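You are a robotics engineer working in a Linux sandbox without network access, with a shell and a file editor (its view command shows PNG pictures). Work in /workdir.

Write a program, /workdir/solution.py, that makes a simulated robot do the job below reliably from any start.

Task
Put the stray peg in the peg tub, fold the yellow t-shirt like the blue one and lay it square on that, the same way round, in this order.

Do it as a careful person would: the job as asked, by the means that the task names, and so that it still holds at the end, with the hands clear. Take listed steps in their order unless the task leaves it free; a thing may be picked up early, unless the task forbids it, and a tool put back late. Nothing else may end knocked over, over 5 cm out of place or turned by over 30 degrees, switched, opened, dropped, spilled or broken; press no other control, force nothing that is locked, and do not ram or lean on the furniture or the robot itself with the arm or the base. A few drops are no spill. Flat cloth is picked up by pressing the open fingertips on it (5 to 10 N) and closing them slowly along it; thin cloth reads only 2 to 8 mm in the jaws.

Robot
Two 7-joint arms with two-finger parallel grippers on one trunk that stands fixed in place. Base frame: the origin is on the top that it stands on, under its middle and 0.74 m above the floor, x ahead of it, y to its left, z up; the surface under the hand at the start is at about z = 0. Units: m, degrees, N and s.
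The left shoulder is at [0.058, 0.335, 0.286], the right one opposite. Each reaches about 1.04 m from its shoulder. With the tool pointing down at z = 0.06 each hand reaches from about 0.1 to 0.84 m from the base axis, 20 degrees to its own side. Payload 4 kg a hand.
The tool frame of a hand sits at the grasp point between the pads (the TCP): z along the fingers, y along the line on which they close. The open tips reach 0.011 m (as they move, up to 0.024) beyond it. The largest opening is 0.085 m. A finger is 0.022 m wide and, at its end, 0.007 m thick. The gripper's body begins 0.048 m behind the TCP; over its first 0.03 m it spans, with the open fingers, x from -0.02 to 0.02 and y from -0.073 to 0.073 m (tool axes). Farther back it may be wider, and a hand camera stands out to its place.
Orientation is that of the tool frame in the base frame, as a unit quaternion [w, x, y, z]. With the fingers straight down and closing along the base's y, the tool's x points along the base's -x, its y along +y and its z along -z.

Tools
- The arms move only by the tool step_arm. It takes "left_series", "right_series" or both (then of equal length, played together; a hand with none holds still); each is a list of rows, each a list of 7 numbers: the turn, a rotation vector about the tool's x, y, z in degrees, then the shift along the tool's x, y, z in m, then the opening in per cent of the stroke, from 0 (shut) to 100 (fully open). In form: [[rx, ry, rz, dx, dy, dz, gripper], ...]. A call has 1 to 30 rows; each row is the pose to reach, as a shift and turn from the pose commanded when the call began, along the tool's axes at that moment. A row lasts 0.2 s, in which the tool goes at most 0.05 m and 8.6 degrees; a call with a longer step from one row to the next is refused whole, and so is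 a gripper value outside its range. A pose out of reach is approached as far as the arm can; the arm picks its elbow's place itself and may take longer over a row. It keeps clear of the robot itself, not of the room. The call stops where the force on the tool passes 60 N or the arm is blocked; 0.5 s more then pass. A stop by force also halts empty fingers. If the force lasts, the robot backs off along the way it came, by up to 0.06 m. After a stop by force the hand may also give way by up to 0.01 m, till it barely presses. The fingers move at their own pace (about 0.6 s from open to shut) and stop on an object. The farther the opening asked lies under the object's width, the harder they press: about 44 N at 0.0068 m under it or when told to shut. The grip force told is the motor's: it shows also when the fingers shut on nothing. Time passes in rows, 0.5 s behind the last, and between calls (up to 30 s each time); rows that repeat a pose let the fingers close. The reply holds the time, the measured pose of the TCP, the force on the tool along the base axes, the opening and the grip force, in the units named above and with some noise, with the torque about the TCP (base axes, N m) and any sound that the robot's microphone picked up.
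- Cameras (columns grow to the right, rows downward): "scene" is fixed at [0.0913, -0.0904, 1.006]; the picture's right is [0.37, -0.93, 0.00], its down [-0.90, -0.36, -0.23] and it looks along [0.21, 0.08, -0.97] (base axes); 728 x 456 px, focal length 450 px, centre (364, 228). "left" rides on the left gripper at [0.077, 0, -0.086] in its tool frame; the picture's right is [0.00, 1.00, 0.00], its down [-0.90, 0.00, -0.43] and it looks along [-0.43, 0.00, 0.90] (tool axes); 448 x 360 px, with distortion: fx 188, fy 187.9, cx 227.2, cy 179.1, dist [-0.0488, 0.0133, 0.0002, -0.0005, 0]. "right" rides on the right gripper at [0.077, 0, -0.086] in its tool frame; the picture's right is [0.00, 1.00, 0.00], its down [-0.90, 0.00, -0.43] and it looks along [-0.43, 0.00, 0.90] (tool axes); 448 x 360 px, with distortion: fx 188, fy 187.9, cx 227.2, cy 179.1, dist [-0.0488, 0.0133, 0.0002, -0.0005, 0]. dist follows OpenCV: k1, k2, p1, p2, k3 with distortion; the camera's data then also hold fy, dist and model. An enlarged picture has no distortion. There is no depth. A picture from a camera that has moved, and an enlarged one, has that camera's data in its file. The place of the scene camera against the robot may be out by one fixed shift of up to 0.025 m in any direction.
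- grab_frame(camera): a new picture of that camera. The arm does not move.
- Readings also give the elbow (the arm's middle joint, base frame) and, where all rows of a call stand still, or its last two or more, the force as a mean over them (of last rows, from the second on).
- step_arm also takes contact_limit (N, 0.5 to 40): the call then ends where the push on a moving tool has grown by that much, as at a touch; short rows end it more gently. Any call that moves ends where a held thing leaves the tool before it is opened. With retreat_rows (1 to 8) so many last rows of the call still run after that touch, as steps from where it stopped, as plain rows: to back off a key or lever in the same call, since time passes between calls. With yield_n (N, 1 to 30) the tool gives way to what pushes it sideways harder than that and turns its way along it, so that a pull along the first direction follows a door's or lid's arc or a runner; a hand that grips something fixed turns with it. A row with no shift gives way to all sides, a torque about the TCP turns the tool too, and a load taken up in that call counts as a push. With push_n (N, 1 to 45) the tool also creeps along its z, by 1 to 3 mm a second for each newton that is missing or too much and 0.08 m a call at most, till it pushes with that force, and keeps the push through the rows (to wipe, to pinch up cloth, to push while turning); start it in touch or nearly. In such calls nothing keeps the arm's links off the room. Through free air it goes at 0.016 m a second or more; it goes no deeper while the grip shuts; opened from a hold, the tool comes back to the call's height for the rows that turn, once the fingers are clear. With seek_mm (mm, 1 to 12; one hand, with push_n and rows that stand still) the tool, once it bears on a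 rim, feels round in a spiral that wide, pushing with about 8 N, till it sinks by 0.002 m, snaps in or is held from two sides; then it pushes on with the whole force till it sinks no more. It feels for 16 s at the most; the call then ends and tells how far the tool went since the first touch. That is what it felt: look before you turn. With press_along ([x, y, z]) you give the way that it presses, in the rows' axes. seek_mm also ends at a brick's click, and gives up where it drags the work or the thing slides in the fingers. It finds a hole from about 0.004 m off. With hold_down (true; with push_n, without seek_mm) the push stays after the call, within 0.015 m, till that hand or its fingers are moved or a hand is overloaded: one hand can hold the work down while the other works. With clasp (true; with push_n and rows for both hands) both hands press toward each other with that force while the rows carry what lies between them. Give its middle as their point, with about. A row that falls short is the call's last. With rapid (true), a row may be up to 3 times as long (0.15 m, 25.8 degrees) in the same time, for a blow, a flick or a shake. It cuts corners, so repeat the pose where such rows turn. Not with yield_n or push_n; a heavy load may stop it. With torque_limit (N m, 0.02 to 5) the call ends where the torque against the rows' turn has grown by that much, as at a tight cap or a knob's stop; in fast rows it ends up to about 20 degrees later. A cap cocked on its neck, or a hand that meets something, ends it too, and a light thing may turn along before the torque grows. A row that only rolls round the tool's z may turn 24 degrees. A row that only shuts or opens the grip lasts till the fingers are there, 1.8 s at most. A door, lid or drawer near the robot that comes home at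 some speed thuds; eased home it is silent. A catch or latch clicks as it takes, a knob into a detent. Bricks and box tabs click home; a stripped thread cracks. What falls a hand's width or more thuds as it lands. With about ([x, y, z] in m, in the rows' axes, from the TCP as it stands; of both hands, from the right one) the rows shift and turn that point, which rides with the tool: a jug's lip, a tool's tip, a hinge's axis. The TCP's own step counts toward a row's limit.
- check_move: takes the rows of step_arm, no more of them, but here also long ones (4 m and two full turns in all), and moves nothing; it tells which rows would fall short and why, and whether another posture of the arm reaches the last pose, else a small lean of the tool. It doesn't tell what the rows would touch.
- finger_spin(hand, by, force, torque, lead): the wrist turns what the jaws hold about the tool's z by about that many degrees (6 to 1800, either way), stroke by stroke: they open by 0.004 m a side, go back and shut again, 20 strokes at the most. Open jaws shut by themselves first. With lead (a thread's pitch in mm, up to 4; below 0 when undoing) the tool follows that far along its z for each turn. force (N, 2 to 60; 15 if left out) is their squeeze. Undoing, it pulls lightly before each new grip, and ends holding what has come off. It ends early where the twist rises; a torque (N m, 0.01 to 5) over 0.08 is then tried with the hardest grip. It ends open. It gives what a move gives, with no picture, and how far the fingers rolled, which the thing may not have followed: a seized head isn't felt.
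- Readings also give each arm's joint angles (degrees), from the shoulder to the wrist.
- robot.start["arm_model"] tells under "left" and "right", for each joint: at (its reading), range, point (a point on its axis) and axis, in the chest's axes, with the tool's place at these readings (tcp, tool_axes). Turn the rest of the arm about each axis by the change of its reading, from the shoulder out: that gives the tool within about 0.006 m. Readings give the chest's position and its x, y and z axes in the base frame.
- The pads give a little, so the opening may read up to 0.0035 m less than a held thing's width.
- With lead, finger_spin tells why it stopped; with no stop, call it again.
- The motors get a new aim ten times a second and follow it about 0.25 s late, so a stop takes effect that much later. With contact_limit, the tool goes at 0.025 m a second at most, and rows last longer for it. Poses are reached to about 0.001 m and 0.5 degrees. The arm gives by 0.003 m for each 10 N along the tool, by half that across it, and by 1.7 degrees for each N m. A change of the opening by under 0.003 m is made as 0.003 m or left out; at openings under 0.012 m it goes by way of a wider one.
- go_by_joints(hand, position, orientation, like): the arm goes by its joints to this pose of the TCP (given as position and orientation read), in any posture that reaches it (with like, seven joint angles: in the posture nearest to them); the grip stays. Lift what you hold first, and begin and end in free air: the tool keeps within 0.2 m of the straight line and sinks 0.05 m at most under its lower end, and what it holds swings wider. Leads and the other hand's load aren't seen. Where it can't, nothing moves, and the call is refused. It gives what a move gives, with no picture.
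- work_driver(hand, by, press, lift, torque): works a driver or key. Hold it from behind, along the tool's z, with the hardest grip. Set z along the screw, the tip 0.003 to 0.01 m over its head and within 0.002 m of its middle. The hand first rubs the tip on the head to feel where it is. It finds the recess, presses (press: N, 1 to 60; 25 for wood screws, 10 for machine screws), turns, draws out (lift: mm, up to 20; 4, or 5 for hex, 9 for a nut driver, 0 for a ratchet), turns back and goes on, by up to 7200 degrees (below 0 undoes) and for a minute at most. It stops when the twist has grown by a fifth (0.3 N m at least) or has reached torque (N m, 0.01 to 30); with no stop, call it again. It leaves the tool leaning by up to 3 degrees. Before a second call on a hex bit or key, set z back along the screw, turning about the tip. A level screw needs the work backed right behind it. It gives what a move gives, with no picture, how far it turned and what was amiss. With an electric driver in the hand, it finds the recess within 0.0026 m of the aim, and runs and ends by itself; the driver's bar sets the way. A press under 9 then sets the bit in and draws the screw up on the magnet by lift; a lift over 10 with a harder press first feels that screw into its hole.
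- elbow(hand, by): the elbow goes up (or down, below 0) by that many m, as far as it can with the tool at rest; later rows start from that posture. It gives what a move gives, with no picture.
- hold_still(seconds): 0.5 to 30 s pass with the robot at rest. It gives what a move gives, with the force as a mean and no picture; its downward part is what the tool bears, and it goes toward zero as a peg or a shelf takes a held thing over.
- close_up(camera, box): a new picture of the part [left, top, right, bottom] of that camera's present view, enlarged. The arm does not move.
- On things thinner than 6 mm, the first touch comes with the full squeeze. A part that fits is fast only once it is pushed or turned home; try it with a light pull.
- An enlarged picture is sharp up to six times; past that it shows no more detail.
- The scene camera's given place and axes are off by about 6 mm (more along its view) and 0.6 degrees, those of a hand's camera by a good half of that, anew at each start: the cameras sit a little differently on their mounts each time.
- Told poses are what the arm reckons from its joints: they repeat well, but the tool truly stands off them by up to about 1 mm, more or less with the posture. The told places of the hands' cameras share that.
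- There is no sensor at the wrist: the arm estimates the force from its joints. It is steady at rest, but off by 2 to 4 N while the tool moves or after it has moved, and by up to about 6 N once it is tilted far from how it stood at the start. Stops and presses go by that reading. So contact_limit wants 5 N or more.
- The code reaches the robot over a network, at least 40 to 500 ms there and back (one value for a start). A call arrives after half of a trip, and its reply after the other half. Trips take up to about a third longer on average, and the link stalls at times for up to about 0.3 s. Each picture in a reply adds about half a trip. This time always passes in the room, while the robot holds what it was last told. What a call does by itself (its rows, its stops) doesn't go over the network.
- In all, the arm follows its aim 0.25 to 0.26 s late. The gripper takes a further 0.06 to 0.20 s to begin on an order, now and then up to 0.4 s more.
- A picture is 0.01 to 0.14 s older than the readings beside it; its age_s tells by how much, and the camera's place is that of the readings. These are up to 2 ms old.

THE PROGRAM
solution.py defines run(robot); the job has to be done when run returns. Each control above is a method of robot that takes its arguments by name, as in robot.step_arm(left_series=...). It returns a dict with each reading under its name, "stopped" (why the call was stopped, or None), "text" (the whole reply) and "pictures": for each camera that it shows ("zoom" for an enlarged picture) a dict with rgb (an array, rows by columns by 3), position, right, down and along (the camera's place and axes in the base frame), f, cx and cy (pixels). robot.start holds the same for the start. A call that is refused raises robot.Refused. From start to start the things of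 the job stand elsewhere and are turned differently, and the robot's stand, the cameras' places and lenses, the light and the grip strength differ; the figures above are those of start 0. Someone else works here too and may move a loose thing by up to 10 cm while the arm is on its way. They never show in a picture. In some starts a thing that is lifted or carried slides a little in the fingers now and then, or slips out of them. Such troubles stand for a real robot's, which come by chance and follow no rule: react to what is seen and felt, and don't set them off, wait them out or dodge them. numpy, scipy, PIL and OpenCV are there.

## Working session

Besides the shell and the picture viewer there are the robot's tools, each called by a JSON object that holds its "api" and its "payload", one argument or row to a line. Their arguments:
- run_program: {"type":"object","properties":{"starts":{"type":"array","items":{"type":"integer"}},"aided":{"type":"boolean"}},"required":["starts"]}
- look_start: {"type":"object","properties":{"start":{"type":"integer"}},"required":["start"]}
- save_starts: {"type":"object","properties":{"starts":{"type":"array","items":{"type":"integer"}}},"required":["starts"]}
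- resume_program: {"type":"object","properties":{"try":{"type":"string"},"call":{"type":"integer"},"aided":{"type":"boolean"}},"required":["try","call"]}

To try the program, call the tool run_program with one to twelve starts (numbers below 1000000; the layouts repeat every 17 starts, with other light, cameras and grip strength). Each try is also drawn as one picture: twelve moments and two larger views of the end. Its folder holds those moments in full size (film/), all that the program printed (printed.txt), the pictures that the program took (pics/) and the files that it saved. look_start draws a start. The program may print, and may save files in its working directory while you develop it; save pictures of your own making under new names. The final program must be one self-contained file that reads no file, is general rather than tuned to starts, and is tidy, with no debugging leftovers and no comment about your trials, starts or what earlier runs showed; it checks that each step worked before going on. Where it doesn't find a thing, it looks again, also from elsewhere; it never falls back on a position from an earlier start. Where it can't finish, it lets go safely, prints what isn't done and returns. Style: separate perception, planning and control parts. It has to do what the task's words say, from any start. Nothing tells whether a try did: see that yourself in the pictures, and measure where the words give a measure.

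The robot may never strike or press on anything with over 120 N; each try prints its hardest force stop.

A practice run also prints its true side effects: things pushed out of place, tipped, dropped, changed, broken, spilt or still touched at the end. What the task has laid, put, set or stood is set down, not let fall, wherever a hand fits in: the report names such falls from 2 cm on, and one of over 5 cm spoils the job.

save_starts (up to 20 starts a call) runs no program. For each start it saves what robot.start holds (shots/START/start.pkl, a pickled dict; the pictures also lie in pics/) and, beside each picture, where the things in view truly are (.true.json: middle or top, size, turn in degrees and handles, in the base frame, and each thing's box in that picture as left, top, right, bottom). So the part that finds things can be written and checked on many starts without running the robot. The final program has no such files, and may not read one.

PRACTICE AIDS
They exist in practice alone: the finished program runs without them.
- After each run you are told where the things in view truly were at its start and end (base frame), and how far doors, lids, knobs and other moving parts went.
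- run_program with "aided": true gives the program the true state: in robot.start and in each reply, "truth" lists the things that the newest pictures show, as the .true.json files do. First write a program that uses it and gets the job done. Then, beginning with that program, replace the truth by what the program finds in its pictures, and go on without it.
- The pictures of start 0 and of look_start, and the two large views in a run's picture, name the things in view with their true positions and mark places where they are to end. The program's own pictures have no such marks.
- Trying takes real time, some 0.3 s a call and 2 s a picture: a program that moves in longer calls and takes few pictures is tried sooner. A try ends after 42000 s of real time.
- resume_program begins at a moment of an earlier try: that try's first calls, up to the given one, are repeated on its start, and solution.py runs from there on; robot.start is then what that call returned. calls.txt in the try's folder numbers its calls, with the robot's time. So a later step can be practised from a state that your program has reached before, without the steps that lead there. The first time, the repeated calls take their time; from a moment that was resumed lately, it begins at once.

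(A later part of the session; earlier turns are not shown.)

```bash
cd /workdir; cat src/41_cloth.py
```

```text
    # ---- handling cloth --------------------------------------------------------------

    def look_at_shirt(self, lowest=-0.015):
        """See how the shirt lies, from a place where both cameras see all of it; its edge lies no lower than given."""
        eyes = self.eyes
        for turn, spot in enumerate((None, None, None, (0.36, 0.3), (0.48, 0.0), None)):
            views = self.watch(self.shirt_zone if spot is None else around(spot, 0.22))
            wide = [eyes.plate([v], WHOLE_TABLE) for v in views]
            self.note_things(wide)
            masks = [shirt_mask(p) for p in wide]
            if (masks[0] & masks[1]).sum() * WHOLE_TABLE.cell ** 2 < 0.008:
                continue
            places = WHOLE_TABLE.cells[masks[0] | masks[1]]
            cut = WHOLE_TABLE.cells[np.logical_or(*(m & ~morph(p.seen, cv2.MORPH_ERODE, 2) for p, m in zip(wide, masks)))]
            reaches = np.vstack([places, cut + 0.03 * unit(cut - places.mean(0))])
            self.shirt_zone = np.array([reaches.min(0), reaches.max(0)])
            if len(cut): log('  cut', self.shirt_zone.round(2).tolist())  # DBG
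            if len(cut) and turn < 2:
                continue
            grid = Grid.over(places.min(0) - 0.03, places.max(0) + 0.03, 0.00125)
            plates = [eyes.plate([v] + eyes.close_ups(v, WHOLE_TABLE.points()[m]), grid) for v, m in zip(views, masks)]
            relief = relief_of(plates, [shirt_mask(p) for p in plates], lowest, max(0.105, lowest + 0.07))
            if relief.area > 0.085:
                self.floor = lowest_plane(relief)
            relief = levelled(relief, self.floor, (plates[0].eye + plates[1].eye) / 2)
            snapshot(self, plates, relief)  # DBG
            return Sighting(relief, self.layout.edge)
        raise Failure("the yellow shirt was not found")

    def holding(self):
        return [h for h in HANDS if self.arms.aim[h].gap == 0 and self.arms.gap(h) > 0.0007]

    def approach(self, pinches):
        """Waypoints to just over the pinches; a hand without one stands aside."""
        return {h: [To(p=pinches[h].p - 0.06 * finger_axis(pinches[h].lean), side=pinches[h].side,
                       lean=pinches[h].lean, gap=pinches[h].gap)] if h in pinches else [to(ASIDE[h])]
                for h in HANDS}

    def descent(self, pinches):
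        """Waypoints that set the open fingertips on the cloth and close them along the table."""
        ways = {}
        for hand, q in pinches.items():
            slant = abs(finger_axis(q.lean)[:2] @ heading(q.side + 90))
            p = q.p + vec(0, 0, slant * q.gap / 4)
            ways[hand] = [To(p=p - depth * finger_axis(q.lean), lean=q.lean, rows=2) for depth in (0.012, 0)]
            ways[hand] += [To(p=p + (q.end - p) * t, lean=q.lean, gap=q.gap * (1 - t)) for t in (0.25, 0.5, 0.75, 1, 1)]
        return ways

    def can_reach(self, pinches):
        ways = self.approach(pinches)
        for hand, q in pinches.items():
            ways[hand].append(to(q))
        return self.arms.reaches(ways)

    def pinch(self, pinches):
        """Pinch the cloth, farther in with a hand that misses it; tell whether every hand has it."""
        if not (self.arms.travel(self.approach(pinches)) and self.arms.move(self.descent(pinches))):
            return False
        again = {h: replace(q, p=q.p + at(0.013 * q.inward, 0)) for h, q in pinches.items() if h not in self.holding()}
        if again:
            log('MISSED', list(again))  # DBG
            lift = {h: [To(p=pinches[h].p - 0.03 * finger_axis(q.lean), lean=q.lean, rows=2),
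                        To(p=q.p - 0.04 * finger_axis(q.lean), lean=q.lean, gap=q.gap, rows=4)] for h, q in again.items()}
            self.arms.move(joined([lift, self.descent(again)]))
        return set(self.holding()) == set(pinches)

    def release(self, sweep=(0, 0)):
        """Open the closed hands, stroke the cloth that stands up in them down by sweep, and rise."""
        ways = {}
        for hand, aim in self.arms.aim.items():
            if aim.gap == 0:
                thickness = min(self.arms.gap(hand), 0.009)
                swept = aim.p + at(sweep, thickness)
                ways[hand] = [To(p=aim.p + vec(0, 0, 0.002), lean=aim.lean, gap=0.021, rows=3),
                              To(p=(aim.p + swept) / 2, lean=aim.lean, gap=max(0.021, 4.5 * thickness)),
                              To(p=swept, lean=aim.lean), To(p=swept + vec(0, 0, 0.06), lean=aim.lean)]
        if ways:
            self.arms.move(ways, fast=True)

    def abreast(self, middle, angle, span, z, sides, **how):
        """One waypoint for each hand of sides: span apart, across the direction angle."""
        ways = {}
        for hand, side in sides.items():
            xy = middle + heading(angle + 90) * OUTWARD[hand] * span / 2
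            p = at(xy, max(z, self.layout.lowest(xy)))
            neutral = neutral_side(hand, p, vec(0, 0))
            ways[hand] = [To(p=p, side=np.clip(side + angle, neutral - 140, neutral + 140), **how)]
        return ways

    def hang_up(self, hold):
        """Lift the pinched shirt and turn it to hang across the table."""
        ends = np.array([q.end[:2] for q in hold.pinches.values()])
        span, goal = length(ends[0] - ends[-1]), self.hanging_place()
        stages = [self.abreast(ends.mean(0) + (goal - ends.mean(0)) * t ** 1.3, -hold.turn * (1 - t), span * 0.97,
                               TIP_ON_TABLE + (HANG_HEIGHT - TIP_ON_TABLE) * t ** 0.8,
                               {h: t * hold.sides[h] + (1 - t) * (q.side + hold.turn) for h, q in hold.pinches.items()},
                               step=0.05) for t in (0.1, 0.3, 0.55, 0.8, 1)]
        self.arms.move(joined(stages))

    def hanging_place(self):
        between = (self.layout.tub.origin[1] + self.layout.pile.origin[1]) / 2
        return vec(min(0.42, self.layout.edge - 0.1), np.clip(between, 0.03, 0.14))

    def span(self):
        return float(length(self.arms.position("left") - self.arms.position("right")))

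    def stretch(self, sides):
        """Draw the hands apart till the cloth between them is taut."""
        self.arms.move(self.abreast(self.hanging_place(), 0, 0.52, HANG_HEIGHT, sides, step=0.015), contact_limit=6)

    def lay(self, place, span, apart, sides, sideways):
        """Lay the hanging shirt, which is span wide, with the hands so far apart that its lower end trails."""
        path = laying_path(self.layout, place, span, sideways)
        start, now = place.world((path[0][0], 0)), np.mean([self.arms.aim[h].p[:2] for h in sides], 0)
        stages = [self.abreast(now + (start - now) * t, place.angle * t, apart, path[0][1], sides)
                  for t in (np.linspace(0, 1, 4)[1:] if sideways else [1])]
        stages += [self.abreast(place.world((ahead, 0)), place.angle, apart, z, sides, rows=rows)
                   for (ahead, z), rows in zip(path[1:], (3, 2, 2, 1, 1))]
        cloth = place.world(np.vstack([footprint(span, sideways), (hanging_length(span) - 0.03, 0)]))
        self.shirt_zone = np.array([cloth.min(0) - 0.02, cloth.max(0)])
        return self.arms.move(joined(stages))

    def put_down(self, sides, hold=None):
        """Lay the shirt down from whichever hands hold it, and let go."""
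        kind, face_up = (hold.kind, hold.face_up) if hold else ("corners", None)
        taut = self.span()
        for _ in range(3):
            hands = self.holding()
            if not hands:
                break
            span = apart = taut - 0.012 if len(hands) == 2 else 0.0
            spans = (0.4, 0.6) if kind == "sleeves" else (HEM_WIDTH - 0.08, HEM_WIDTH + 0.06)
            if not spans[0] < span < spans[1]:
                kind, face_up = "corners", None
            if kind in ("hem", "turn"):
                span, apart = HEM_WIDTH, taut - SLACK
            if len(hands) == 1:
                self.arms.move({OTHER[hands[0]]: [To(gap=0.03, rows=2), to(ASIDE[OTHER[hands[0]]])]}, fast=True)
            place = laying_place(self.layout, span, hands, kind == "turn", self.wish)
            log('lay', kind, hands, round(span, 3), place.origin.round(3), round(place.angle))  # DBG
            if self.lay(place, span, apart, {h: sides[h] for h in hands}, kind == "turn") or self.arms.aim[hands[0]].p[2] < 0.085:
                self.laid = Laid(place, kind, 1 + self.laid.times * (kind == self.laid.kind), span,
                                 {h: hold.sleeves[h] if hold else 0.0 for h in hands}, face_up)
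                return self.release(-0.025 * heading(place.angle))
        self.laid = Laid()
        self.let_go_of_all()

    def let_go_of_all(self):
        for hand in HANDS:
            self.let_go(hand)

    def shake_out(self, hold):
        """Pinch, lift, stretch and lay the shirt."""
        if not self.pinch(hold.pinches):
            self.missed += [q.p[:2] for h, q in hold.pinches.items() if h not in self.holding()]
            return self.release()
        self.missed = []
        self.hang_up(hold)
        if len(self.holding()) == 2:
            self.stretch(hold.sides)
        held_snapshot(self)  # DBG
        self.put_down(hold.sides, hold)

    def first_in_reach(self, options):
        """The first hold or move that is in reach and keeps off places where a pinch has just failed."""
        for option in itertools.islice(options, 16):
            if all(length(q.p[:2] - xy) > 0.015 for q in option.pinches.values() for xy in self.missed):
                if self.can_reach(option.pinches):
                    log('PLAN', getattr(option, 'kind', 'move'), {h: (q.p[:2].round(3).tolist(), round(q.side), q.lean.round().tolist()) for h, q in option.pinches.items()}, np.round(list(getattr(option, 'sleeves', {}).values()), 1), round(getattr(option, 'turn', 0)), round(option.cost, 2)); dump('hold%02d' % _N[0], option)  # DBG
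                    return option
        return None

    # ---- the shirt -------------------------------------------------------------------

    def spread(self):
        """Work the shirt till it lies flat, face down, its collar away from the robot."""
        while self.holds < MOST_HOLDS:
            seen = self.look_at_shirt()
            if seen.lies_flat() and not seen.face_up and abs(seen.fit.angle) < 42 and self.laid.kind != "fold":
                return seen
            self.holds += 1
            hold = self.first_in_reach(spreading_holds(self.layout, seen, self.laid))
            if hold is None:
                self.missed, self.laid = [], Laid()
            else:
                self.shake_out(hold)
        raise Failure("the yellow shirt could not be spread flat")

    def make(self, moves):
        """Make the first of the moves that is in reach; tell whether the cloth was held throughout."""
        move = self.first_in_reach(moves)
        self.laid = Laid(kind="fold")
        if move is None:
            return False
        if not self.pinch(move.pinches):
            self.release()
            return False
        done = self.arms.move({h: [to(poses[h], step=0.03) for poses in move.path] for h in move.pinches})
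        done = done and set(self.holding()) == set(move.pinches)
        if done or all(self.arms.aim[h].p[2] < 0.16 for h in self.holding()):
            self.release(move.sweep if done else (0, 0))
        else:
            self.bring_back()
        return done

    def bring_back(self):
        """Take a shirt that is left hanging from the hands back to the free part of the table."""
        sides = {h: self.arms.aim[h].side for h in self.holding()}
        self.arms.travel({h: [To(p=aim.p + vec(0.06, 0, 0.1), wish=aim.lean)] for h, aim in self.arms.aim.items()})
        self.put_down(sides)

    def turn_in_sides(self, seen, half):
        """Fold in the sleeves and the sides, the second so as to make up for the first; returns the strip or None."""
        if not self.make(side_folds(self.layout, seen, seen.fit, 1, half)):
            return None
        frame, seen = seen.fit, self.look_at_shirt()
        strip = Strip.of(seen.relief, frame).by_open_side(1)
        wider = np.median(strip.sides(-0.22, -0.06)[:, 0]) - half
        log('HALF wider %.0f' % (wider * 1000), 'shift', (frame.local(strip.world((-0.2, 0)))[1] * 1000).round(), round(strip.angle - frame.angle, 1), strip.sides(-0.38, -0.3).mean(0).round(3))  # DBG
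        if abs(wider) > 0.035 or not self.make(side_folds(self.layout, seen, strip, -1, half - 0.6 * wider)):
            return None
        return Strip.of(self.look_at_shirt(0.0).relief, strip).squared(-0.3, -0.05)

    def look_at_pile(self):
        """Measure the pile's top shirt closely."""
        for shift in ((0, 0), (-0.06, 0), (0.06, 0)):
            views = self.watch(around(self.layout.pile.origin + shift, 0.15))
            self.note_things([self.eyes.plate([v], WHOLE_TABLE) for v in views])
            middle = self.layout.pile.origin
            grid = Grid.over(middle - 0.22, middle + 0.22, 0.00125)
            rim = np.array([at(middle + 0.14 * heading(a), 0.04) for a in range(0, 360, 30)])
            pile = measure_pile([self.eyes.plate([v] + self.eyes.close_ups(v, rim, 1), grid) for v in views], self.floor)
            log('PILE', pile)  # DBG
            if pile is not None:
                self.layout.pile = pile
                return pile
        raise Failure("the blue shirt was not found")

    def fold_and_stack(self, allowed):
        """One go at the shirt; tell whether it ends on the pile. It is given up where a step goes wrong
        or leaves a fault that is larger than allowed."""
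        seen = self.spread()
        pile = self.look_at_pile()
        strip = self.turn_in_sides(seen, pile.size[1] / 2 - 0.001)
        if strip: log('STRIP', strip.extent.round(3), *['%d/%d' % tuple(strip.edges(x - 0.04, x) * 1000) for x in np.arange(0, -0.4, -0.05)], show(strip_faults(strip, pile)))  # DBG
        if strip is None or max(strip_faults(strip, pile).values()) > allowed:
            return False
        if not self.make(cross_folds(self.layout, strip, pile.size[0] - 0.008)):
            return False
        self.shirt_zone = around(strip.world((-0.11, 0)), 0.15)
        packet = Strip.of(self.look_at_shirt(0.004).relief, strip).squared(-0.21, -0.05)
        log('PACKET', round(packet.angle - strip.angle, 1), packet.extent.round(3), *['%d/%d' % tuple(packet.edges(x - 0.04, x) * 1000) for x in np.arange(0, -0.25, -0.05)], show(packet_faults(packet, pile)))  # DBG
        if max(packet_faults(packet, pile).values()) > allowed:
            return False
        return self.make(carries(self.layout, packet, self.look_at_pile()))

    def faults_on_pile(self):
        """How far the shirt is from lying neatly on the pile, which may have been moved meanwhile."""
        pile = self.layout.pile
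        self.shirt_zone = around(pile.origin, 0.15)
        relief = self.look_at_shirt(pile.top + 0.002).relief
        plates = [self.eyes.plate([self.eyes.whole(h)], WHOLE_TABLE) for h in HANDS]
        final = Strip.of(relief, pile); log('FINAL', final.extent.round(3), *['%d/%d' % tuple(final.edges(x - 0.04, x) * 1000) for x in np.arange(0.12, -0.12, -0.05)], show(stack_faults(relief, pile)), 'blue %.1f' % (stray_blue(plates, pile) / 0.0005)); dump('pile', pile)  # DBG
        return {**stack_faults(relief, pile), "pile moved": stray_blue(plates, pile) / 0.0005}

    def stack_shirt(self):
        """Fold and stack the shirt till it is seen to lie neatly; the first goes are judged most strictly."""
        for allowed, wish in zip(STRICTNESS, itertools.cycle(WISHES)):
            self.wish = wish
            if self.fold_and_stack(allowed + 0.15) and max(self.faults_on_pile().values()) < allowed:
                return
        raise Failure("the yellow shirt does not lie neatly on the pile")

    def retire(self):
        """Set down whatever is still held, and take the hands up and clear."""
        self.let_go_of_all()
        self.rise()
        self.arms.travel({h: [to(q)] for h, q in viewpoints(around((0.4, 0.1), 0.22)).items()})


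def run(robot):
    job = Job(robot)
    left_to_do = ["put the peg in the tub", "fold the yellow t-shirt and lay it on the blue one"]
    try:
        job.survey()
        job.stow_peg()
        left_to_do.pop(0)
        job.stack_shirt()
        left_to_do.pop(0)
    except (Failure, robot.Refused) as trouble:
        print(f"Not done: {'; '.join(left_to_do)} ({trouble}).")
    else:
        print("Done: the peg is in the tub and the yellow t-shirt lies folded on the blue one.")
    job.retire()
```

```bash
cd /workdir; cat src/00_head.py src/20_reach.py
```

```text
"""Put the stray peg in its tub, then fold the yellow t-shirt like the blue one and lay it on that.

Parts: geometry, perception, planning, control, and the job itself. Units are metres and degrees,
in the robot's base frame.
"""
import itertools
from contextlib import suppress
from dataclasses import dataclass, replace
from functools import cached_property

import cv2
import numpy as np
from scipy import ndimage
from scipy.optimize import least_squares, minimize
from scipy.spatial.distance import cdist
from scipy.spatial.transform import Rotation


# ======================================================================================
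# Geometry
# ======================================================================================

HANDS = ("left", "right")
OTHER = {"left": "right", "right": "left"}
OUTWARD = {"left": 1, "right": -1}
SHOULDER = {"left": np.array([0.06, 0.335, 0.286]), "right": np.array([0.06, -0.335, 0.286])}
STANDS = np.array([[0, 0, 0.048], [0.06, 0.335, 0.055], [0.06, -0.335, 0.055]])  # x, y and radius
UPPER_ARM, FOREARM, HAND_LENGTH = 0.421, 0.314, 0.31
STROKE = 0.085


class Failure(Exception):
    """The job cannot go on."""


def vec(*values):
    return np.array(values, float)


def at(xy, z):
    return vec(xy[0], xy[1], z)


def length(v):
    return np.linalg.norm(v, axis=-1)


def unit(v):
    return np.asarray(v, float) / np.maximum(length(v), 1e-9)[..., None]


def wrap(angle):
    return (angle + 180) % 360 - 180


def bearing(v):
    return float(np.degrees(np.arctan2(v[1], v[0])))


def heading(angle):
    return vec(np.cos(np.radians(angle)), np.sin(np.radians(angle)))


def left_of(v):
    return vec(-v[1], v[0])


def excess(x):
    return np.maximum(x, 0)


def from_robot(points):
    """Distance of places on the table from the robot's stands."""
    return (length(points[..., None, :] - STANDS[:, :2]) - STANDS[:, 2]).min(-1)


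@dataclass
class Frame:
    """A place on the table with a direction; local coordinates are (ahead, to the left)."""
    origin: np.ndarray
    angle: float

    @property
    def axes(self):
        return np.array([heading(self.angle), heading(self.angle + 90)])

    def world(self, local):
        return self.origin + np.asarray(local) @ self.axes

    def local(self, world):
        return (np.asarray(world) - self.origin) @ self.axes.T


@dataclass
class Box(Frame):
    """A rectangular thing on the table; size is (along its direction, across it)."""
    size: np.ndarray
    top: float = 0.0

    def distance(self, points):
        """Distance of points from the outline, below zero inside."""
        d = np.abs(self.local(points)) - self.size / 2
        return length(excess(d)) + np.minimum(d.max(-1), 0)


def same_place(a, b):
    return length(a.origin - b.origin) < 0.012 and abs(wrap(2 * (a.angle - b.angle))) < 20


@dataclass
class Pose:
    """A hand's pose. p is the place of the fingertips with the height of the TCP; side is the bearing
    of the hand's camera; lean is the tilt of the fingers, as a vector toward where their tips point."""
    p: np.ndarray
    side: float
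    lean: np.ndarray
    gap: float

    @property
    def rotation(self):
        return tilt(self.lean) * Rotation.from_euler("xz", [180, self.side], degrees=True)

    @property
    def tcp(self):
        return self.p - tip_offset(self.lean)

    def toward(self, other, t):
        return Pose(self.p + (other.p - self.p) * t, self.side + (other.side - self.side) * t,
                    self.lean + (other.lean - self.lean) * t, other.gap)


def tilt(lean):
    return Rotation.from_rotvec(lean @ vec([0, -1, 0], [1, 0, 0]), degrees=True)


def finger_axis(lean):
    angle = np.radians(length(lean))[..., None]
    return np.concatenate([np.radians(lean) * np.sinc(angle / np.pi), -np.cos(angle)], -1)


def tip_offset(lean):
    return finger_axis(lean) * (0.02, 0.02, 0)


def arm_points(hand, p, lean):
    """Elbow and wrist of an arm that holds its elbow high."""
    wrist = p - tip_offset(lean) - HAND_LENGTH * finger_axis(lean)
    span = length(wrist - SHOULDER[hand])[..., None]
    along = (wrist - SHOULDER[hand]) / span
    cosine = np.clip((UPPER_ARM ** 2 + span ** 2 - FOREARM ** 2) / (2 * UPPER_ARM * span), -1, 1)
    up = unit(vec(0, 0, 1) - along[..., 2:] * along)
    return SHOULDER[hand] + UPPER_ARM * (cosine * along + np.sqrt(1 - cosine ** 2) * up), wrist


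def arm_strain(hand, p, lean):
    """Zero where the arm reaches the pose with ease, else a measure of how far it is from that."""
    elbow, wrist = arm_points(hand, p, lean)
    span = length(wrist - SHOULDER[hand])
    bend = np.degrees(np.arccos(np.clip((unit(wrist - elbow) * finger_axis(lean)).sum(-1), -1, 1)))
    cramped = excess(0.28 - span) + excess(span - 0.715) + excess(-0.08 - elbow[..., 0])
    if hand == "right":
        cramped = cramped + excess(np.minimum(-0.365, p[..., 1] - 0.02) - elbow[..., 1])
    return 200 * cramped + excess(bend - 106) + excess(22 - bend)


LEANS = np.array([v for v in itertools.product(np.arange(-72.0, 73, 2), repeat=2) if np.hypot(*v) <= 72])


def easy_lean(hand, p, wish=(0, 0)):
    """The lean nearest to the wish with which the arm reaches p."""
    wish = np.array(wish, float)
    if arm_strain(hand, p, wish) == 0:
        return wish
    return LEANS[np.argmin(20 * arm_strain(hand, p, LEANS) + length(LEANS - wish))]


def neutral_side(hand, p, lean):
    """The side in the middle of the wrist's range of roll."""
    out = p - tip_offset(lean) - HAND_LENGTH * finger_axis(lean) - SHOULDER[hand]
    return np.degrees(np.arctan2(out[..., 1], out[..., 0]))


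# ======================================================================================
# Planning: where the hands fit
# ======================================================================================

HAND_BALLS = np.array([[0, 0.02, -0.015, 0.02], [0, -0.02, -0.015, 0.02], [0, 0.036, -0.06, 0.028],
                       [0, -0.036, -0.06, 0.028], [0.078, 0, -0.092, 0.028], [0, 0, -0.12, 0.043],
                       [0, 0, -0.18, 0.046], [0, 0, -0.24, 0.048], [0, 0, -0.3, 0.052]])  # tool frame
RADII = np.r_[HAND_BALLS[:, 3], np.full(5, 0.055), np.full(5, 0.062)]
ROLL_RANGE = 158
LOOK_SPACING = 0.15
COARSE_LEANS = LEANS[(LEANS % 6 == 0).all(1) & (length(LEANS) <= 60)]


@dataclass
class Layout:
    """What stands on the table and has to be kept clear of."""
    table: Box
    tub: Box
    pile: Box

    @property
    def edge(self):
        return self.table.origin[0] + self.table.size[0] / 2

    def from_things(self, points):
        return np.minimum(self.tub.distance(points), self.pile.distance(points))

    def lowest(self, xy):
        """How low a closed hand may go at a place."""
        return 0.08 if self.from_things(xy) < 0.035 else 0.0


def balls(hand, pose):
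    """Centres of balls that cover a hand, its forearm and its upper arm; the pose may hold many leans."""
    elbow, wrist = arm_points(hand, pose.p, pose.lean)
    held = pose.tcp[..., None, :] + HAND_BALLS[:, :3] @ np.swapaxes(pose.rotation.as_matrix(), -1, -2)
    links = [np.linspace(a, b, 6, axis=-2)[..., 1:, :] for a, b in ((wrist, elbow), (elbow, SHOULDER[hand]))]
    return np.concatenate([held, *links], -2)


def room_between(poses):
    """The distance between the two arms at these poses; with many leans, for each pair of them."""
    a, b = (balls(h, poses[h]) for h in HANDS)
    gaps = cdist(a.reshape(-1, 3), b.reshape(-1, 3)).reshape(-1, len(RADII), *b.shape[:-1])
    return np.squeeze((np.moveaxis(gaps, 1, -2) - RADII[:, None] - RADII).min((-2, -1)))


def awkwardness(hand, pose):
    """Zero for a pose that suits the arm and is clear of the stands and the table; about 1 where it fails."""
    centres = balls(hand, pose)[..., :-5, :]
    room = from_robot(centres[..., :2]) - RADII[:-5] + excess(centres[..., 2] - 0.36)
    room = np.minimum(room.min(-1) - 0.013, (centres[..., 2:, 2] - RADII[2:-5]).min(-1) - 0.015)
    roll = np.abs(pose.side - neutral_side(hand, pose.p, pose.lean))
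    return (arm_strain(hand, pose.p, pose.lean) / 4 + excess(0.008 - room) / 0.008
            + excess(roll - ROLL_RANGE + 12) / 12)


def crowding(poses):
    """Zero where the arms are well clear of each other; about 1 where they would meet."""
    return excess(0.027 - room_between(poses)) / 0.02


def paired(poses, pinching=False):
    """Both hands' poses with leans near their own, at which both arms are at ease and clear of each
    other; and what that costs. While pinching, a lean along the closing line costs more."""
    options, costs = {}, {}
    for hand, q in poses.items():
        leans = np.vstack([q.lean, COARSE_LEANS])
        away = length(leans - q.lean)
        cost = away / 150 + (away / 45) ** 2 + 3 * awkwardness(hand, replace(q, lean=leans))
        cost += pinching * np.abs(leans @ heading(q.side + 90)) / 20
        best = np.argsort(cost)[:90]
        options[hand], costs[hand] = replace(q, lean=leans[best]), cost[best]
    total = costs["left"][:, None] + costs["right"] + 3 * crowding(options)
    chosen = np.unravel_index(total.argmin(), total.shape)
    return {h: replace(poses[h], lean=options[h].lean[k]) for h, k in zip(HANDS, chosen)}, float(total.min())


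def grasp_poses(hand, p, closing, gap):
    """Both ways to stand at p with the fingers closing along a bearing, as upright as there is room
    for; each with a cost. A lean along the closing line lifts one fingertip, so it costs more."""
    leans = LEANS[length(LEANS) <= 50]
    neutral = neutral_side(hand, p, vec(0, 0))
    ways = []
    for side in neutral + wrap(closing + vec(90, -90) - neutral):
        cost = (length(leans) / 150 + (length(leans) / 45) ** 2 + np.abs(leans @ heading(closing)) / 20
                + 3 * awkwardness(hand, Pose(p, side, leans, gap)))
        ways.append((cost.min(), Pose(p, side, leans[np.argmin(cost)], gap)))
    return ways


def around(spot, reach):
    """The low and the high corner of a square zone of the table."""
    return np.asarray(spot, float) + vec([-reach], [reach])


def viewpoints(zone):
    """Poses of both hands, side by side, from which their cameras show a zone with most to spare."""
    x, z, pitch, roll = (g.ravel() for g in np.meshgrid(np.arange(0.28, 0.53, 0.02), np.arange(0.42, 0.57, 0.02),
                                                        np.arange(-20.0, 13, 2), (0.0, 6, 12)))
    sine, cosine = np.sin(np.radians(pitch)), np.cos(np.radians(pitch))
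    eye_x, eye_z = x + 0.077 * cosine - 0.086 * sine, z + 0.077 * sine + 0.086 * cosine
    near, far = (eye_x + eye_z * np.tan(np.radians(pitch + limit)) for limit in (-32.5, 18))
    spare = np.minimum(np.minimum(zone[0, 0] - near, far - zone[1, 0]), 0.06)
    cost = -10 * spare + np.abs(z - 0.48) + np.abs(pitch) / 100 + np.abs(x - 0.38) / 4 + roll / 60
    poses = {}
    for hand in HANDS:
        y = np.clip(zone[:, 1].mean(), 0.06, 0.3) + OUTWARD[hand] * LOOK_SPACING
        p, lean = np.stack([x, np.full_like(x, y), z], -1), np.stack([pitch, -OUTWARD[hand] * roll], -1)
        best = np.argmin(cost + arm_strain(hand, p, lean))
        poses[hand] = Pose(p[best], 0.0, lean[best], STROKE)
    return poses
```

```bash
cd /workdir; cat src/21_spread.py src/22_fold.py
```

```text
# ======================================================================================
# Planning: spreading the shirt
# ======================================================================================

TIP_ON_TABLE = 0.0235
HANG_HEIGHT = 0.46
SLACK = 0.02  # by which a stretched hem is eased before it is laid
BITE = 0.019  # of cloth in a pinch that is to stand upright in the jaws and leave no cuff
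SLEEVE_ODDS, SHAPE_WEIGHTS, PLACE_WEIGHTS = -1.9, vec(3.4, -19, 6.5, 1.2, 2.2), vec(1.6, -4.1, 6.8, 2.1, 2)


def hanging_length(span):
    """About how far the shirt hangs down from hands that hold it stretched this far apart."""
    return float(np.clip(0.57 - 0.53 * span, 0.3, 0.5))


def footprint(span, sideways):
    """Points that cover the shirt once it is laid, from the hands on."""
    by_hem = abs(span - HEM_WIDTH) < 0.025 and not sideways
    ahead = np.linspace(0, 1, 9)[:, None]
    widths = (span / 2, max(0.15, 0.4 * span), 0.23 if by_hem else 0.16, 0.13)
    across = np.interp(ahead, (0, 0.5, 0.75, 1), widths) * np.linspace(-1, 1, 7)
    long = min(hanging_length(span), 0.27 if sideways else 0.4 if span > 0.27 else 0.33)
    return np.stack(np.broadcast_arrays(ahead * long, across), -1).reshape(-1, 2)


def laying_place(layout, span, hands, sideways, wish):
    """Where the hands end a lay, as near to the wished y and direction as there is room; the frame's
    direction points from them along the shirt."""
    angles = (-90, 90) if sideways else np.arange(-35, 36, 5)
    x, y, angle = (g.reshape(-1, 1) for g in np.meshgrid(np.arange(0.11, 0.42, 0.01), np.arange(-0.2, 0.3, 0.01),
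                                                          np.radians(angles)))

    def placed(points):
        return np.stack([x + points[:, 0] * np.cos(angle) - points[:, 1] * np.sin(angle),
                         y + points[:, 0] * np.sin(angle) + points[:, 1] * np.cos(angle)], -1)

    cloth = placed(footprint(span, sideways))
    tips, arriving = (placed(np.array([(ahead, OUTWARD[h] * span / 2) for h in hands])) for ahead in (0, 0.045))
    from_shoulders = np.minimum(*(length(tips - SHOULDER[h][:2]) for h in HANDS))
    cost = ((excess(0.05 - layout.from_things(cloth)) ** 2).sum(1) * 900
            + (excess(0.02 - from_robot(cloth)) ** 2).sum(1) * 2000
            + (excess(cloth[..., 0] - layout.edge + 0.03) ** 2).sum(1) * 50
            + excess(cloth[..., 0].max(1) - layout.edge + 0.01) * 40 * (span > 0.4)
            + excess(0.05 - layout.from_things(tips)).sum(1) * 150
            + excess(0.04 - layout.from_things(arriving)).sum(1) * 60
            + excess(0.085 - from_robot(tips)).sum(1) * 150
            + (excess(0.12 - tips[..., 0]) + excess(tips[..., 0] - layout.edge + 0.03)).sum(1) * 60
            + (excess(0.25 - from_shoulders) ** 2).sum(1) * 40
            + 2.5 * (angle[:, 0] - np.radians(wish[1]) * (not sideways)) ** 2 + 2 * np.abs(y[:, 0] - wish[0]) - 2 * x[:, 0])
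    best = np.argmin(cost)
    return Frame(vec(x[best, 0], y[best, 0]), float(np.degrees(angle[best, 0])))


def laying_path(layout, place, span, sideways):
    """How far ahead of their end place, and how high, the hands go in a lay. What finds no room is
    let down in a heap: at the free end in a sideways lay, else at the held end."""
    long = hanging_length(span)
    top = min(HANG_HEIGHT + 0.02, long + 0.07)
    if sideways:
        return [(0.2, top), (0.21, 0.36), (0.17, 0.19), (0.05, 0.06), (0.025, 0.046), (0, 0.031)]
    start = long + 0.055 if span > 0.27 else np.clip(layout.edge + 0.02 - place.origin[0], 0.38, long + 0.055)
    rest = max(0.0, long + 0.04 - start)
    return [(start, top), (start, long + 0.03), (0.55 * start, 0.6 * long + rest / 2),
            (0.05, 0.06 + rest), (0.025, 0.046 + rest / 2), (0, 0.031)]


def can_pinch(layout, spot):
    """Whether the open fingers fit there, clear of other things unless they are above them."""
    fingers = spot.xy + np.outer((-1, 0, 1), spot.inward) * (PINCH_GAP / 2 + 0.018)
    return (spot.base > 0 or layout.from_things(fingers).min() > 0.014) and from_robot(fingers).min() > 0.014


def turned(spot, angle, deeper=0.0):
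    """The spot moved into the cloth, and with the outer finger swung round the inner one."""
    inward = heading(bearing(spot.inward) + angle)
    return replace(spot, xy=spot.held + deeper * spot.inward - inward * PINCH_GAP / 2, inward=inward)


def pinchable(layout, seen, spots, reach=0.045):
    """For each spot, the nearest pinch on the outline for which there is room; None if one has none."""
    found = []
    for spot in spots:
        if layout.pile.distance(spot.xy) < 0.015 and seen.relief.grid.read(seen.relief.height, spot.xy[None]) > 0.02:
            found.append(replace(turned(spot, 0, 0.008), base=layout.pile.top + 0.005))
            continue
        options = [(length(s.xy - spot.xy) + abs(deeper) + abs(angle) / 4000, s, angle, deeper)
                   for s in [spot] + seen.spots[::2] if length(s.xy - spot.xy) < reach
                   for angle, deeper in ((0, 0), (0, 0.006), (30, 0), (-30, 0), (55, 0), (-55, 0), (80, -0.005), (-80, -0.005))]
        options = (turned(*option[1:]) for option in sorted(options, key=lambda option: option[0]))
        found.append(next((s for s in options if can_pinch(layout, s)), None))
    return found if all(found) else None


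@dataclass
class Pinch(Pose):
    """The pose in which a pinch begins, and the direction from it into the cloth. The inner finger
    stays where it is set down, and the outer one comes to it."""
    inward: np.ndarray

    @property
    def end(self):
        return self.p + at(self.inward * self.gap / 2, 0.002)


def pinch_poses(hand, spot, gap=PINCH_GAP):
    ways = grasp_poses(hand, at(spot.xy, TIP_ON_TABLE + spot.base), bearing(spot.inward), gap)
    return [(cost, Pinch(q.p, q.side, q.lean, q.gap, spot.inward)) for cost, q in ways]


@dataclass
class Hold:
    """Poses in which both hands pinch, how far the line between them then has to turn, the hands' sides
    after that, each hand's chance to have a sleeve, and, if known, whether the shirt will be laid face up."""
    pinches: dict
    turn: float
    sides: dict
    cost: float
    sleeves: dict
    kind: str = "corners"
    face_up: bool = None


@dataclass
class Laid:
    """How the shirt was last laid down: where, from what kind of hold, how often so in a row, with the
    hands how far apart, and what was known of that hold."""
    place: Frame = None
    kind: str = None
    times: int = 0
    span: float = 0.0
    sleeves: dict = None
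    face_up: bool = None


def corner_places(seen, laid):
    """What the last lay tells about each corner. Of a shirt that hung from a sleeve and the hem, the
    other sleeve lies farthest, and toward the hand that had the hem."""
    if laid.place is None or laid.kind == "turn":
        return np.zeros((len(seen.corners), 5))
    places = laid.place.local([spot.xy for spot in seen.corners])
    far = laid.place.local(seen.farthest(heading(laid.place.angle)).xy)
    by_hand = {h: np.exp(-(length(places - (0, OUTWARD[h] * laid.span / 2)) / 0.07) ** 2) for h in laid.sleeves}
    held, wide = sum(by_hand.values()), laid.span > 0.4
    return np.c_[np.exp(-(length(places - far) / 0.07) ** 2) * (laid.span > 0.33), held,
                 sum(by_hand[h] * chance for h, chance in laid.sleeves.items()),
                 wide * held * np.sign(places[:, 1]) * np.clip(-far[1] / 0.08, -1, 1), wide * held * (far[0] - 0.25) * 10]


def rated_corners(seen, laid):
    """The corners, each with its chance to be a sleeve's end."""
    odds = SLEEVE_ODDS + corner_shapes(seen.relief, seen.corners) @ SHAPE_WEIGHTS + corner_places(seen, laid) @ PLACE_WEIGHTS
    return [replace(spot, sleeve=chance) for spot, chance in zip(seen.corners, 1 / (1 + np.exp(-odds)))]


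def plan_hold(left, right):
    """How the hands pinch their spots so that they can then be lifted side by side."""
    turn = wrap(90 - bearing(left.xy - right.xy))
    span = length(left.xy - right.xy)
    holds = []
    for pair in itertools.product(pinch_poses("left", left), pinch_poses("right", right)):
        poses = {h: way[1] for h, way in zip(HANDS, pair)}
        sides = {h: q.side + turn for h, q in poses.items()}
        hung = {h: Pose(vec(0.4, 0.08 + OUTWARD[h] * span / 2, 0.2), sides[h], vec(0, 0), 0) for h in HANDS}
        cost = (sum(way[0] for way in pair) + 5 * (crowding(poses) + crowding(hung)) + (turn / 105) ** 4
                + sum(excess(abs(sides[h] + 45 * OUTWARD[h]) - 95) / 70 for h in HANDS))
        holds.append(Hold(poses, turn, sides, float(cost), {"left": left.sleeve, "right": right.sleeve}))
    return min(holds, key=lambda hold: hold.cost)


def easier_hold(a, b):
    return min(plan_hold(a, b), plan_hold(b, a), key=lambda hold: hold.cost)


def edge_bite(strip, across, bite=BITE):
    """The spot at which a pinch takes so much of a strip's near end, closing along the strip."""
    return Spot(strip.world((strip.ends(across)[0] + bite - PINCH_GAP / 2, across)), strip.axes[0])


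def hem_spots(relief, corners):
    """Pinches at the hem's corners that close across it and take only its edge."""
    hem = Strip.of(relief, Frame(corners[0].xy, bearing(left_of(corners[1].xy - corners[0].xy))))
    spots = []
    for corner, sign in zip(corners, (1, -1)):
        across = hem.local(corner.xy)[1]
        edge = np.clip(hem.ends(across - 0.018 * sign)[0], -0.02, 0.005)
        spots.append(Spot(hem.world((edge + BITE - PINCH_GAP / 2, across)), hem.axes[0]))
    return spots


def hem_holds(hem, face_up):
    """The hold at the hem after which the shirt lies face down; else one to turn it half way there."""
    same_way, overturned = plan_hold(*hem), plan_hold(*hem[::-1])
    if face_up is None:
        return [replace(min(same_way, overturned, key=lambda hold: hold.cost), kind="hem")]
    down, up = (overturned, same_way) if face_up else (same_way, overturned)
    return [replace(down, kind="hem"), replace(up, kind="turn")]


def sleeve_holds(sleeves, face_up):
    """Holds at the sleeves; first the one after which the shirt lies ready for a hold at the hem."""
    left, right = (replace(spot, sleeve=0.8) for spot in (sleeves[::-1] if face_up else sleeves))
    return [replace(plan_hold(left, right), kind="sleeves", face_up=True),
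            replace(plan_hold(right, left), kind="sleeves", face_up=False)]


def corner_holds(spots, laid):
    """Holds at pairs of corners, those most likely to be both sleeves first. The ends just let go of
    are not both taken again, and after every third hold in vain neither is."""
    def merit(a, b):
        again = sum(laid.place.local([a.xy, b.xy])[:, 0] < 0.06) if laid.place else 0
        return (np.log((a.sleeve + 0.003) * (b.sleeve + 0.003)) - 30 * excess(0.26 - length(a.xy - b.xy))
                - 4 * (again == 2) - 4 * again * (laid.kind == "corners" and laid.times % 4 == 0))

    pairs = sorted(itertools.combinations(spots, 2), key=lambda pair: -merit(*pair))[:8]
    holds = [(easier_hold(*pair), merit(*pair)) for pair in pairs]
    return [hold for hold, _ in sorted(holds, key=lambda option: 0.15 * option[0].cost ** 2 - option[1])]


def single_holds(spots):
    """Holds with one hand, for a shirt that lies where both have no room; the easiest first."""
    ways = [(cost, hand, q) for spot in spots for hand in HANDS for cost, q in pinch_poses(hand, spot)]
    return [Hold({hand: q}, 0.0, {hand: 0.0}, cost, {hand: 0.0}) for cost, hand, q in sorted(ways, key=lambda way: way[0])]


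def hem_to_hold(seen, laid):
    """The hem's corners if they are known well enough, first the left one as seen from the hem toward
    the collar; and whether the shirt lies face up, if that is known."""
    misfit = seen.fit.misfit
    if laid.kind == "turn":
        ends = [spot_near(seen.spots, laid.place.world((0, OUTWARD[h] * HEM_WIDTH / 2)), 0.05) for h in HANDS]
        return ends if all(ends) else seen.likely_hem(), True
    if laid.span > 0.4 and seen.far_hem(laid.place):
        return seen.far_hem(laid.place), seen.face_up or laid.face_up
    tries = 2 if misfit < 0.0085 else 1
    if misfit > 0.0125 or seen.relief.area < 0.112 or seen.cuffed or (laid.kind == "hem" and laid.times >= tries):
        return None, None
    return seen.landmarks("hem", 0.045) if misfit < 0.011 else seen.likely_hem(), seen.face_up


def spreading_holds(layout, seen, laid):
    """The holds worth trying, best first. A hold at the hem leaves the shirt flat; one at the sleeves
    squares its front with its back and bares the hem; any other opens it up."""
    hem, face_up = hem_to_hold(seen, laid)
    hem = hem and pinchable(layout, seen, hem_spots(seen.relief, hem))
    if hem:
        yield from (hold for hold in hem_holds(hem, face_up) if hold.cost < 4)
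    sleeves = seen.fit.misfit < 0.0125 and seen.relief.area > 0.112 and seen.landmarks("sleeve", 0.08)
    sleeves = sleeves and pinchable(layout, seen, sleeves)
    if sleeves:
        yield from (hold for hold in sleeve_holds(sleeves, seen.face_up) if hold.cost < 4)
    corners = [replace(found[0], sleeve=spot.sleeve) for spot in rated_corners(seen, laid)
               for found in [pinchable(layout, seen, [spot], 0.025)] if found]
    yield from corner_holds(corners, laid)
    yield from single_holds(corners)


# ======================================================================================
# Planning: folding and stacking
# ======================================================================================

THICK_BITE = 0.027
ASIDE = {"left": Pose(vec(0.42, 0.5, 0.42), 0.0, vec(0, 0), STROKE),
         "right": Pose(vec(0.5, -0.22, 0.38), 0.0, vec(0, 0), STROKE)}


@dataclass
class Move:
    """Pinches, the poses through which each hand then goes, and the way it strokes on letting go."""
    pinches: dict
    path: list
    sweep: np.ndarray
    cost: float


def arch(start, end, rise, last):
    """Points of an arch from a pinch on the table to the height last."""
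    t = np.linspace(0.2, 1, 5)[:, None]
    ahead = 0.2 * t + 0.4 * (1 - np.cos(np.pi * t))
    return np.c_[start + (end - start) * ahead, TIP_ON_TABLE + (last - TIP_ON_TABLE) * t + rise * np.sin(np.pi * t)]


def two_handed(layout, spots, turns, route, sweep):
    """Moves in which both hands pinch their spots, closing along lines turned by one of the turns, and
    then follow a route. That gives for each waypoint their places, their turn, and the lean they prefer."""
    ways = {h: sorted(((cost + abs(angle) / 50, q) for angle in turns if can_pinch(layout, turned(spot, angle))
                       for cost, q in pinch_poses(h, turned(spot, angle))), key=lambda way: way[0])[:4]
            for h, spot in spots.items()}
    moves = []
    for pair in itertools.product(*(ways[h] for h in HANDS)):
        pinches = {h: q for h, (_, q) in zip(HANDS, pair)}
        planned = [paired({h: Pose(places[h], q.side + turn, lean, 0) for h, q in pinches.items()})
                   for places, turn, lean in route]
        for hand, q in pinches.items():
            needed = np.mean([poses[hand].lean @ heading(poses[hand].side) for poses, _ in planned[len(route) // 2:]])
            pinches[hand] = replace(q, lean=np.clip(0.7 * needed, -28, 28) * heading(q.side))
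        pinches, cost = paired(pinches, pinching=True)
        cost += max(c for _, c in planned) + np.mean([c for _, c in planned]) + sum(way[0] for way in pair) / 2
        moves.append(Move(pinches, [poses for poses, _ in planned], sweep, cost))
    return moves


def easiest(moves):
    return sorted((move for move in moves if move.cost < 9), key=lambda move: move.cost)


def side_folds(layout, seen, frame, sign, half):
    """Moves that take one side (sign 1 for the left) by its sleeve and its hem and lay it on the back.
    The fold is to lie half from the middle at the chest, and a little nearer at the hem; the hands
    stop short by what its bend takes up."""
    inward = -sign * frame.axes[1]
    side = Strip.of(seen.relief, Frame(frame.origin, bearing(inward)))
    sleeve = max((s for s in seen.spots if s.xy[0] < layout.edge - 0.02),
                 key=lambda s: sign * frame.local(s.xy)[1] - 0.5 * abs(frame.local(s.xy)[0] + 0.09))
    hem = seen.farthest(heading(frame.angle + 130 * sign))
    spots = pinchable(layout, seen, [edge_bite(side, side.local(sleeve.xy)[1], THICK_BITE),
                                     edge_bite(side, side.local(hem.xy)[1] + 0.007 * sign)], 0.07)
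    if spots is None:
        return []
    outs = [sign * frame.local(s.held)[1] - half - more for s, more in zip(spots, (0.008, -0.005))]
    arches = [arch(s.held, s.held + 2 * out * inward, 0.8 * out, 0.033 + 0.1 * out) for s, out in zip(spots, outs)]
    moves = []
    for hands in itertools.permutations(HANDS):
        route = [(dict(zip(hands, places)), 0, vec(0, 0)) for places in zip(*arches)]
        moves += two_handed(layout, dict(zip(hands, spots)), (0, -30, 30, -60, 60), route, 0.018 * inward)
    return easiest(moves)


def cross_folds(layout, strip, long):
    """Moves that bring the strip's hem up its back, so that it ends as long as asked."""
    hem = np.median([strip.ends(across)[0] for across in (-0.05, 0, 0.05)])
    collar = strip.extent[1]
    if strip.world(strip.points)[:, 0].max() > layout.edge - 0.01:
        collar = max(collar, hem + SHIRT_LENGTH + 0.005)
    fold = collar - long - 0.015
    edges, middle = strip.edges(hem + 0.01, hem + 0.05), strip.edges(-0.2, -0.04).mean()
    spots, arches = {}, {}
    for hand, edge in zip(HANDS, edges):
        spots[hand] = edge_bite(strip, edge - 0.02 * OUTWARD[hand], THICK_BITE)
        along, across = strip.local(spots[hand].held)
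        arches[hand] = arch(spots[hand].held, strip.world((2 * fold - along, across + middle - edges.mean())), 0.115, 0.055)
    route = [({h: arches[h][k] for h in HANDS}, 0, vec(0, 0)) for k in range(5)]
    return easiest(two_handed(layout, spots, (0, -30, 30, -60, 60), route, 0.018 * strip.axes[0]))


def carries(layout, packet, pile):
    """Moves that lift the folded shirt by its fold and lay it, turned face up, on the pile."""
    fold, collar = packet.extent
    long = collar - fold
    across = dict(zip(HANDS, packet.edges(fold, fold + 0.04) + (-0.015, 0.015)))
    spots = {h: edge_bite(packet, v, THICK_BITE) for h, v in across.items()}
    pinched = {h: packet.local(spot.held)[0] for h, spot in spots.items()}
    held = np.mean(list(pinched.values()))
    hanging = pile.top + long + 0.04
    end = long / 2 + 0.013 - (held - fold)

    def waypoint(frame, along, z, lean, upright=1.0):
        """The hand that holds nearer to the collar stays lower while the shirt hangs, and behind once it lies."""
        places = {h: at(frame.world((along - (1 - upright) * (pinched[h] - held), v)), z - upright * (pinched[h] - held))
                  for h, v in across.items()}
        return places, wrap(frame.angle - packet.angle), -lean * frame.axes[0]

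    best = []
    for start in -long / 2 + vec(-0.014, -0.002, 0.012):
        between = Frame((packet.world((held + 0.08, 0)) + pile.world((start + 0.08, 0))) / 2,
                        packet.angle + wrap(pile.angle - packet.angle) / 2)
        route = [waypoint(packet, held + 0.025, 0.12, 0), waypoint(packet, held + 0.1, long + 0.03, 0),
                 waypoint(packet, held + 0.09, hanging, 5), waypoint(between, 0, hanging, 15)]
        route += [waypoint(pile, along, z, 22, upright) for along, z, upright in (
            (start, hanging, 1), (start, hanging - 0.025, 1), (start + 0.4 * long, hanging - 0.025 - 0.4 * long, 0.6),
            (end - 0.03, pile.top + 0.055, 0.1), (end, pile.top + 0.035, 0))]
        best = easiest(two_handed(layout, spots, (0,), route, 0.03 * pile.axes[0]))
        if best and best[0].cost < 5:
            break
    return best
```

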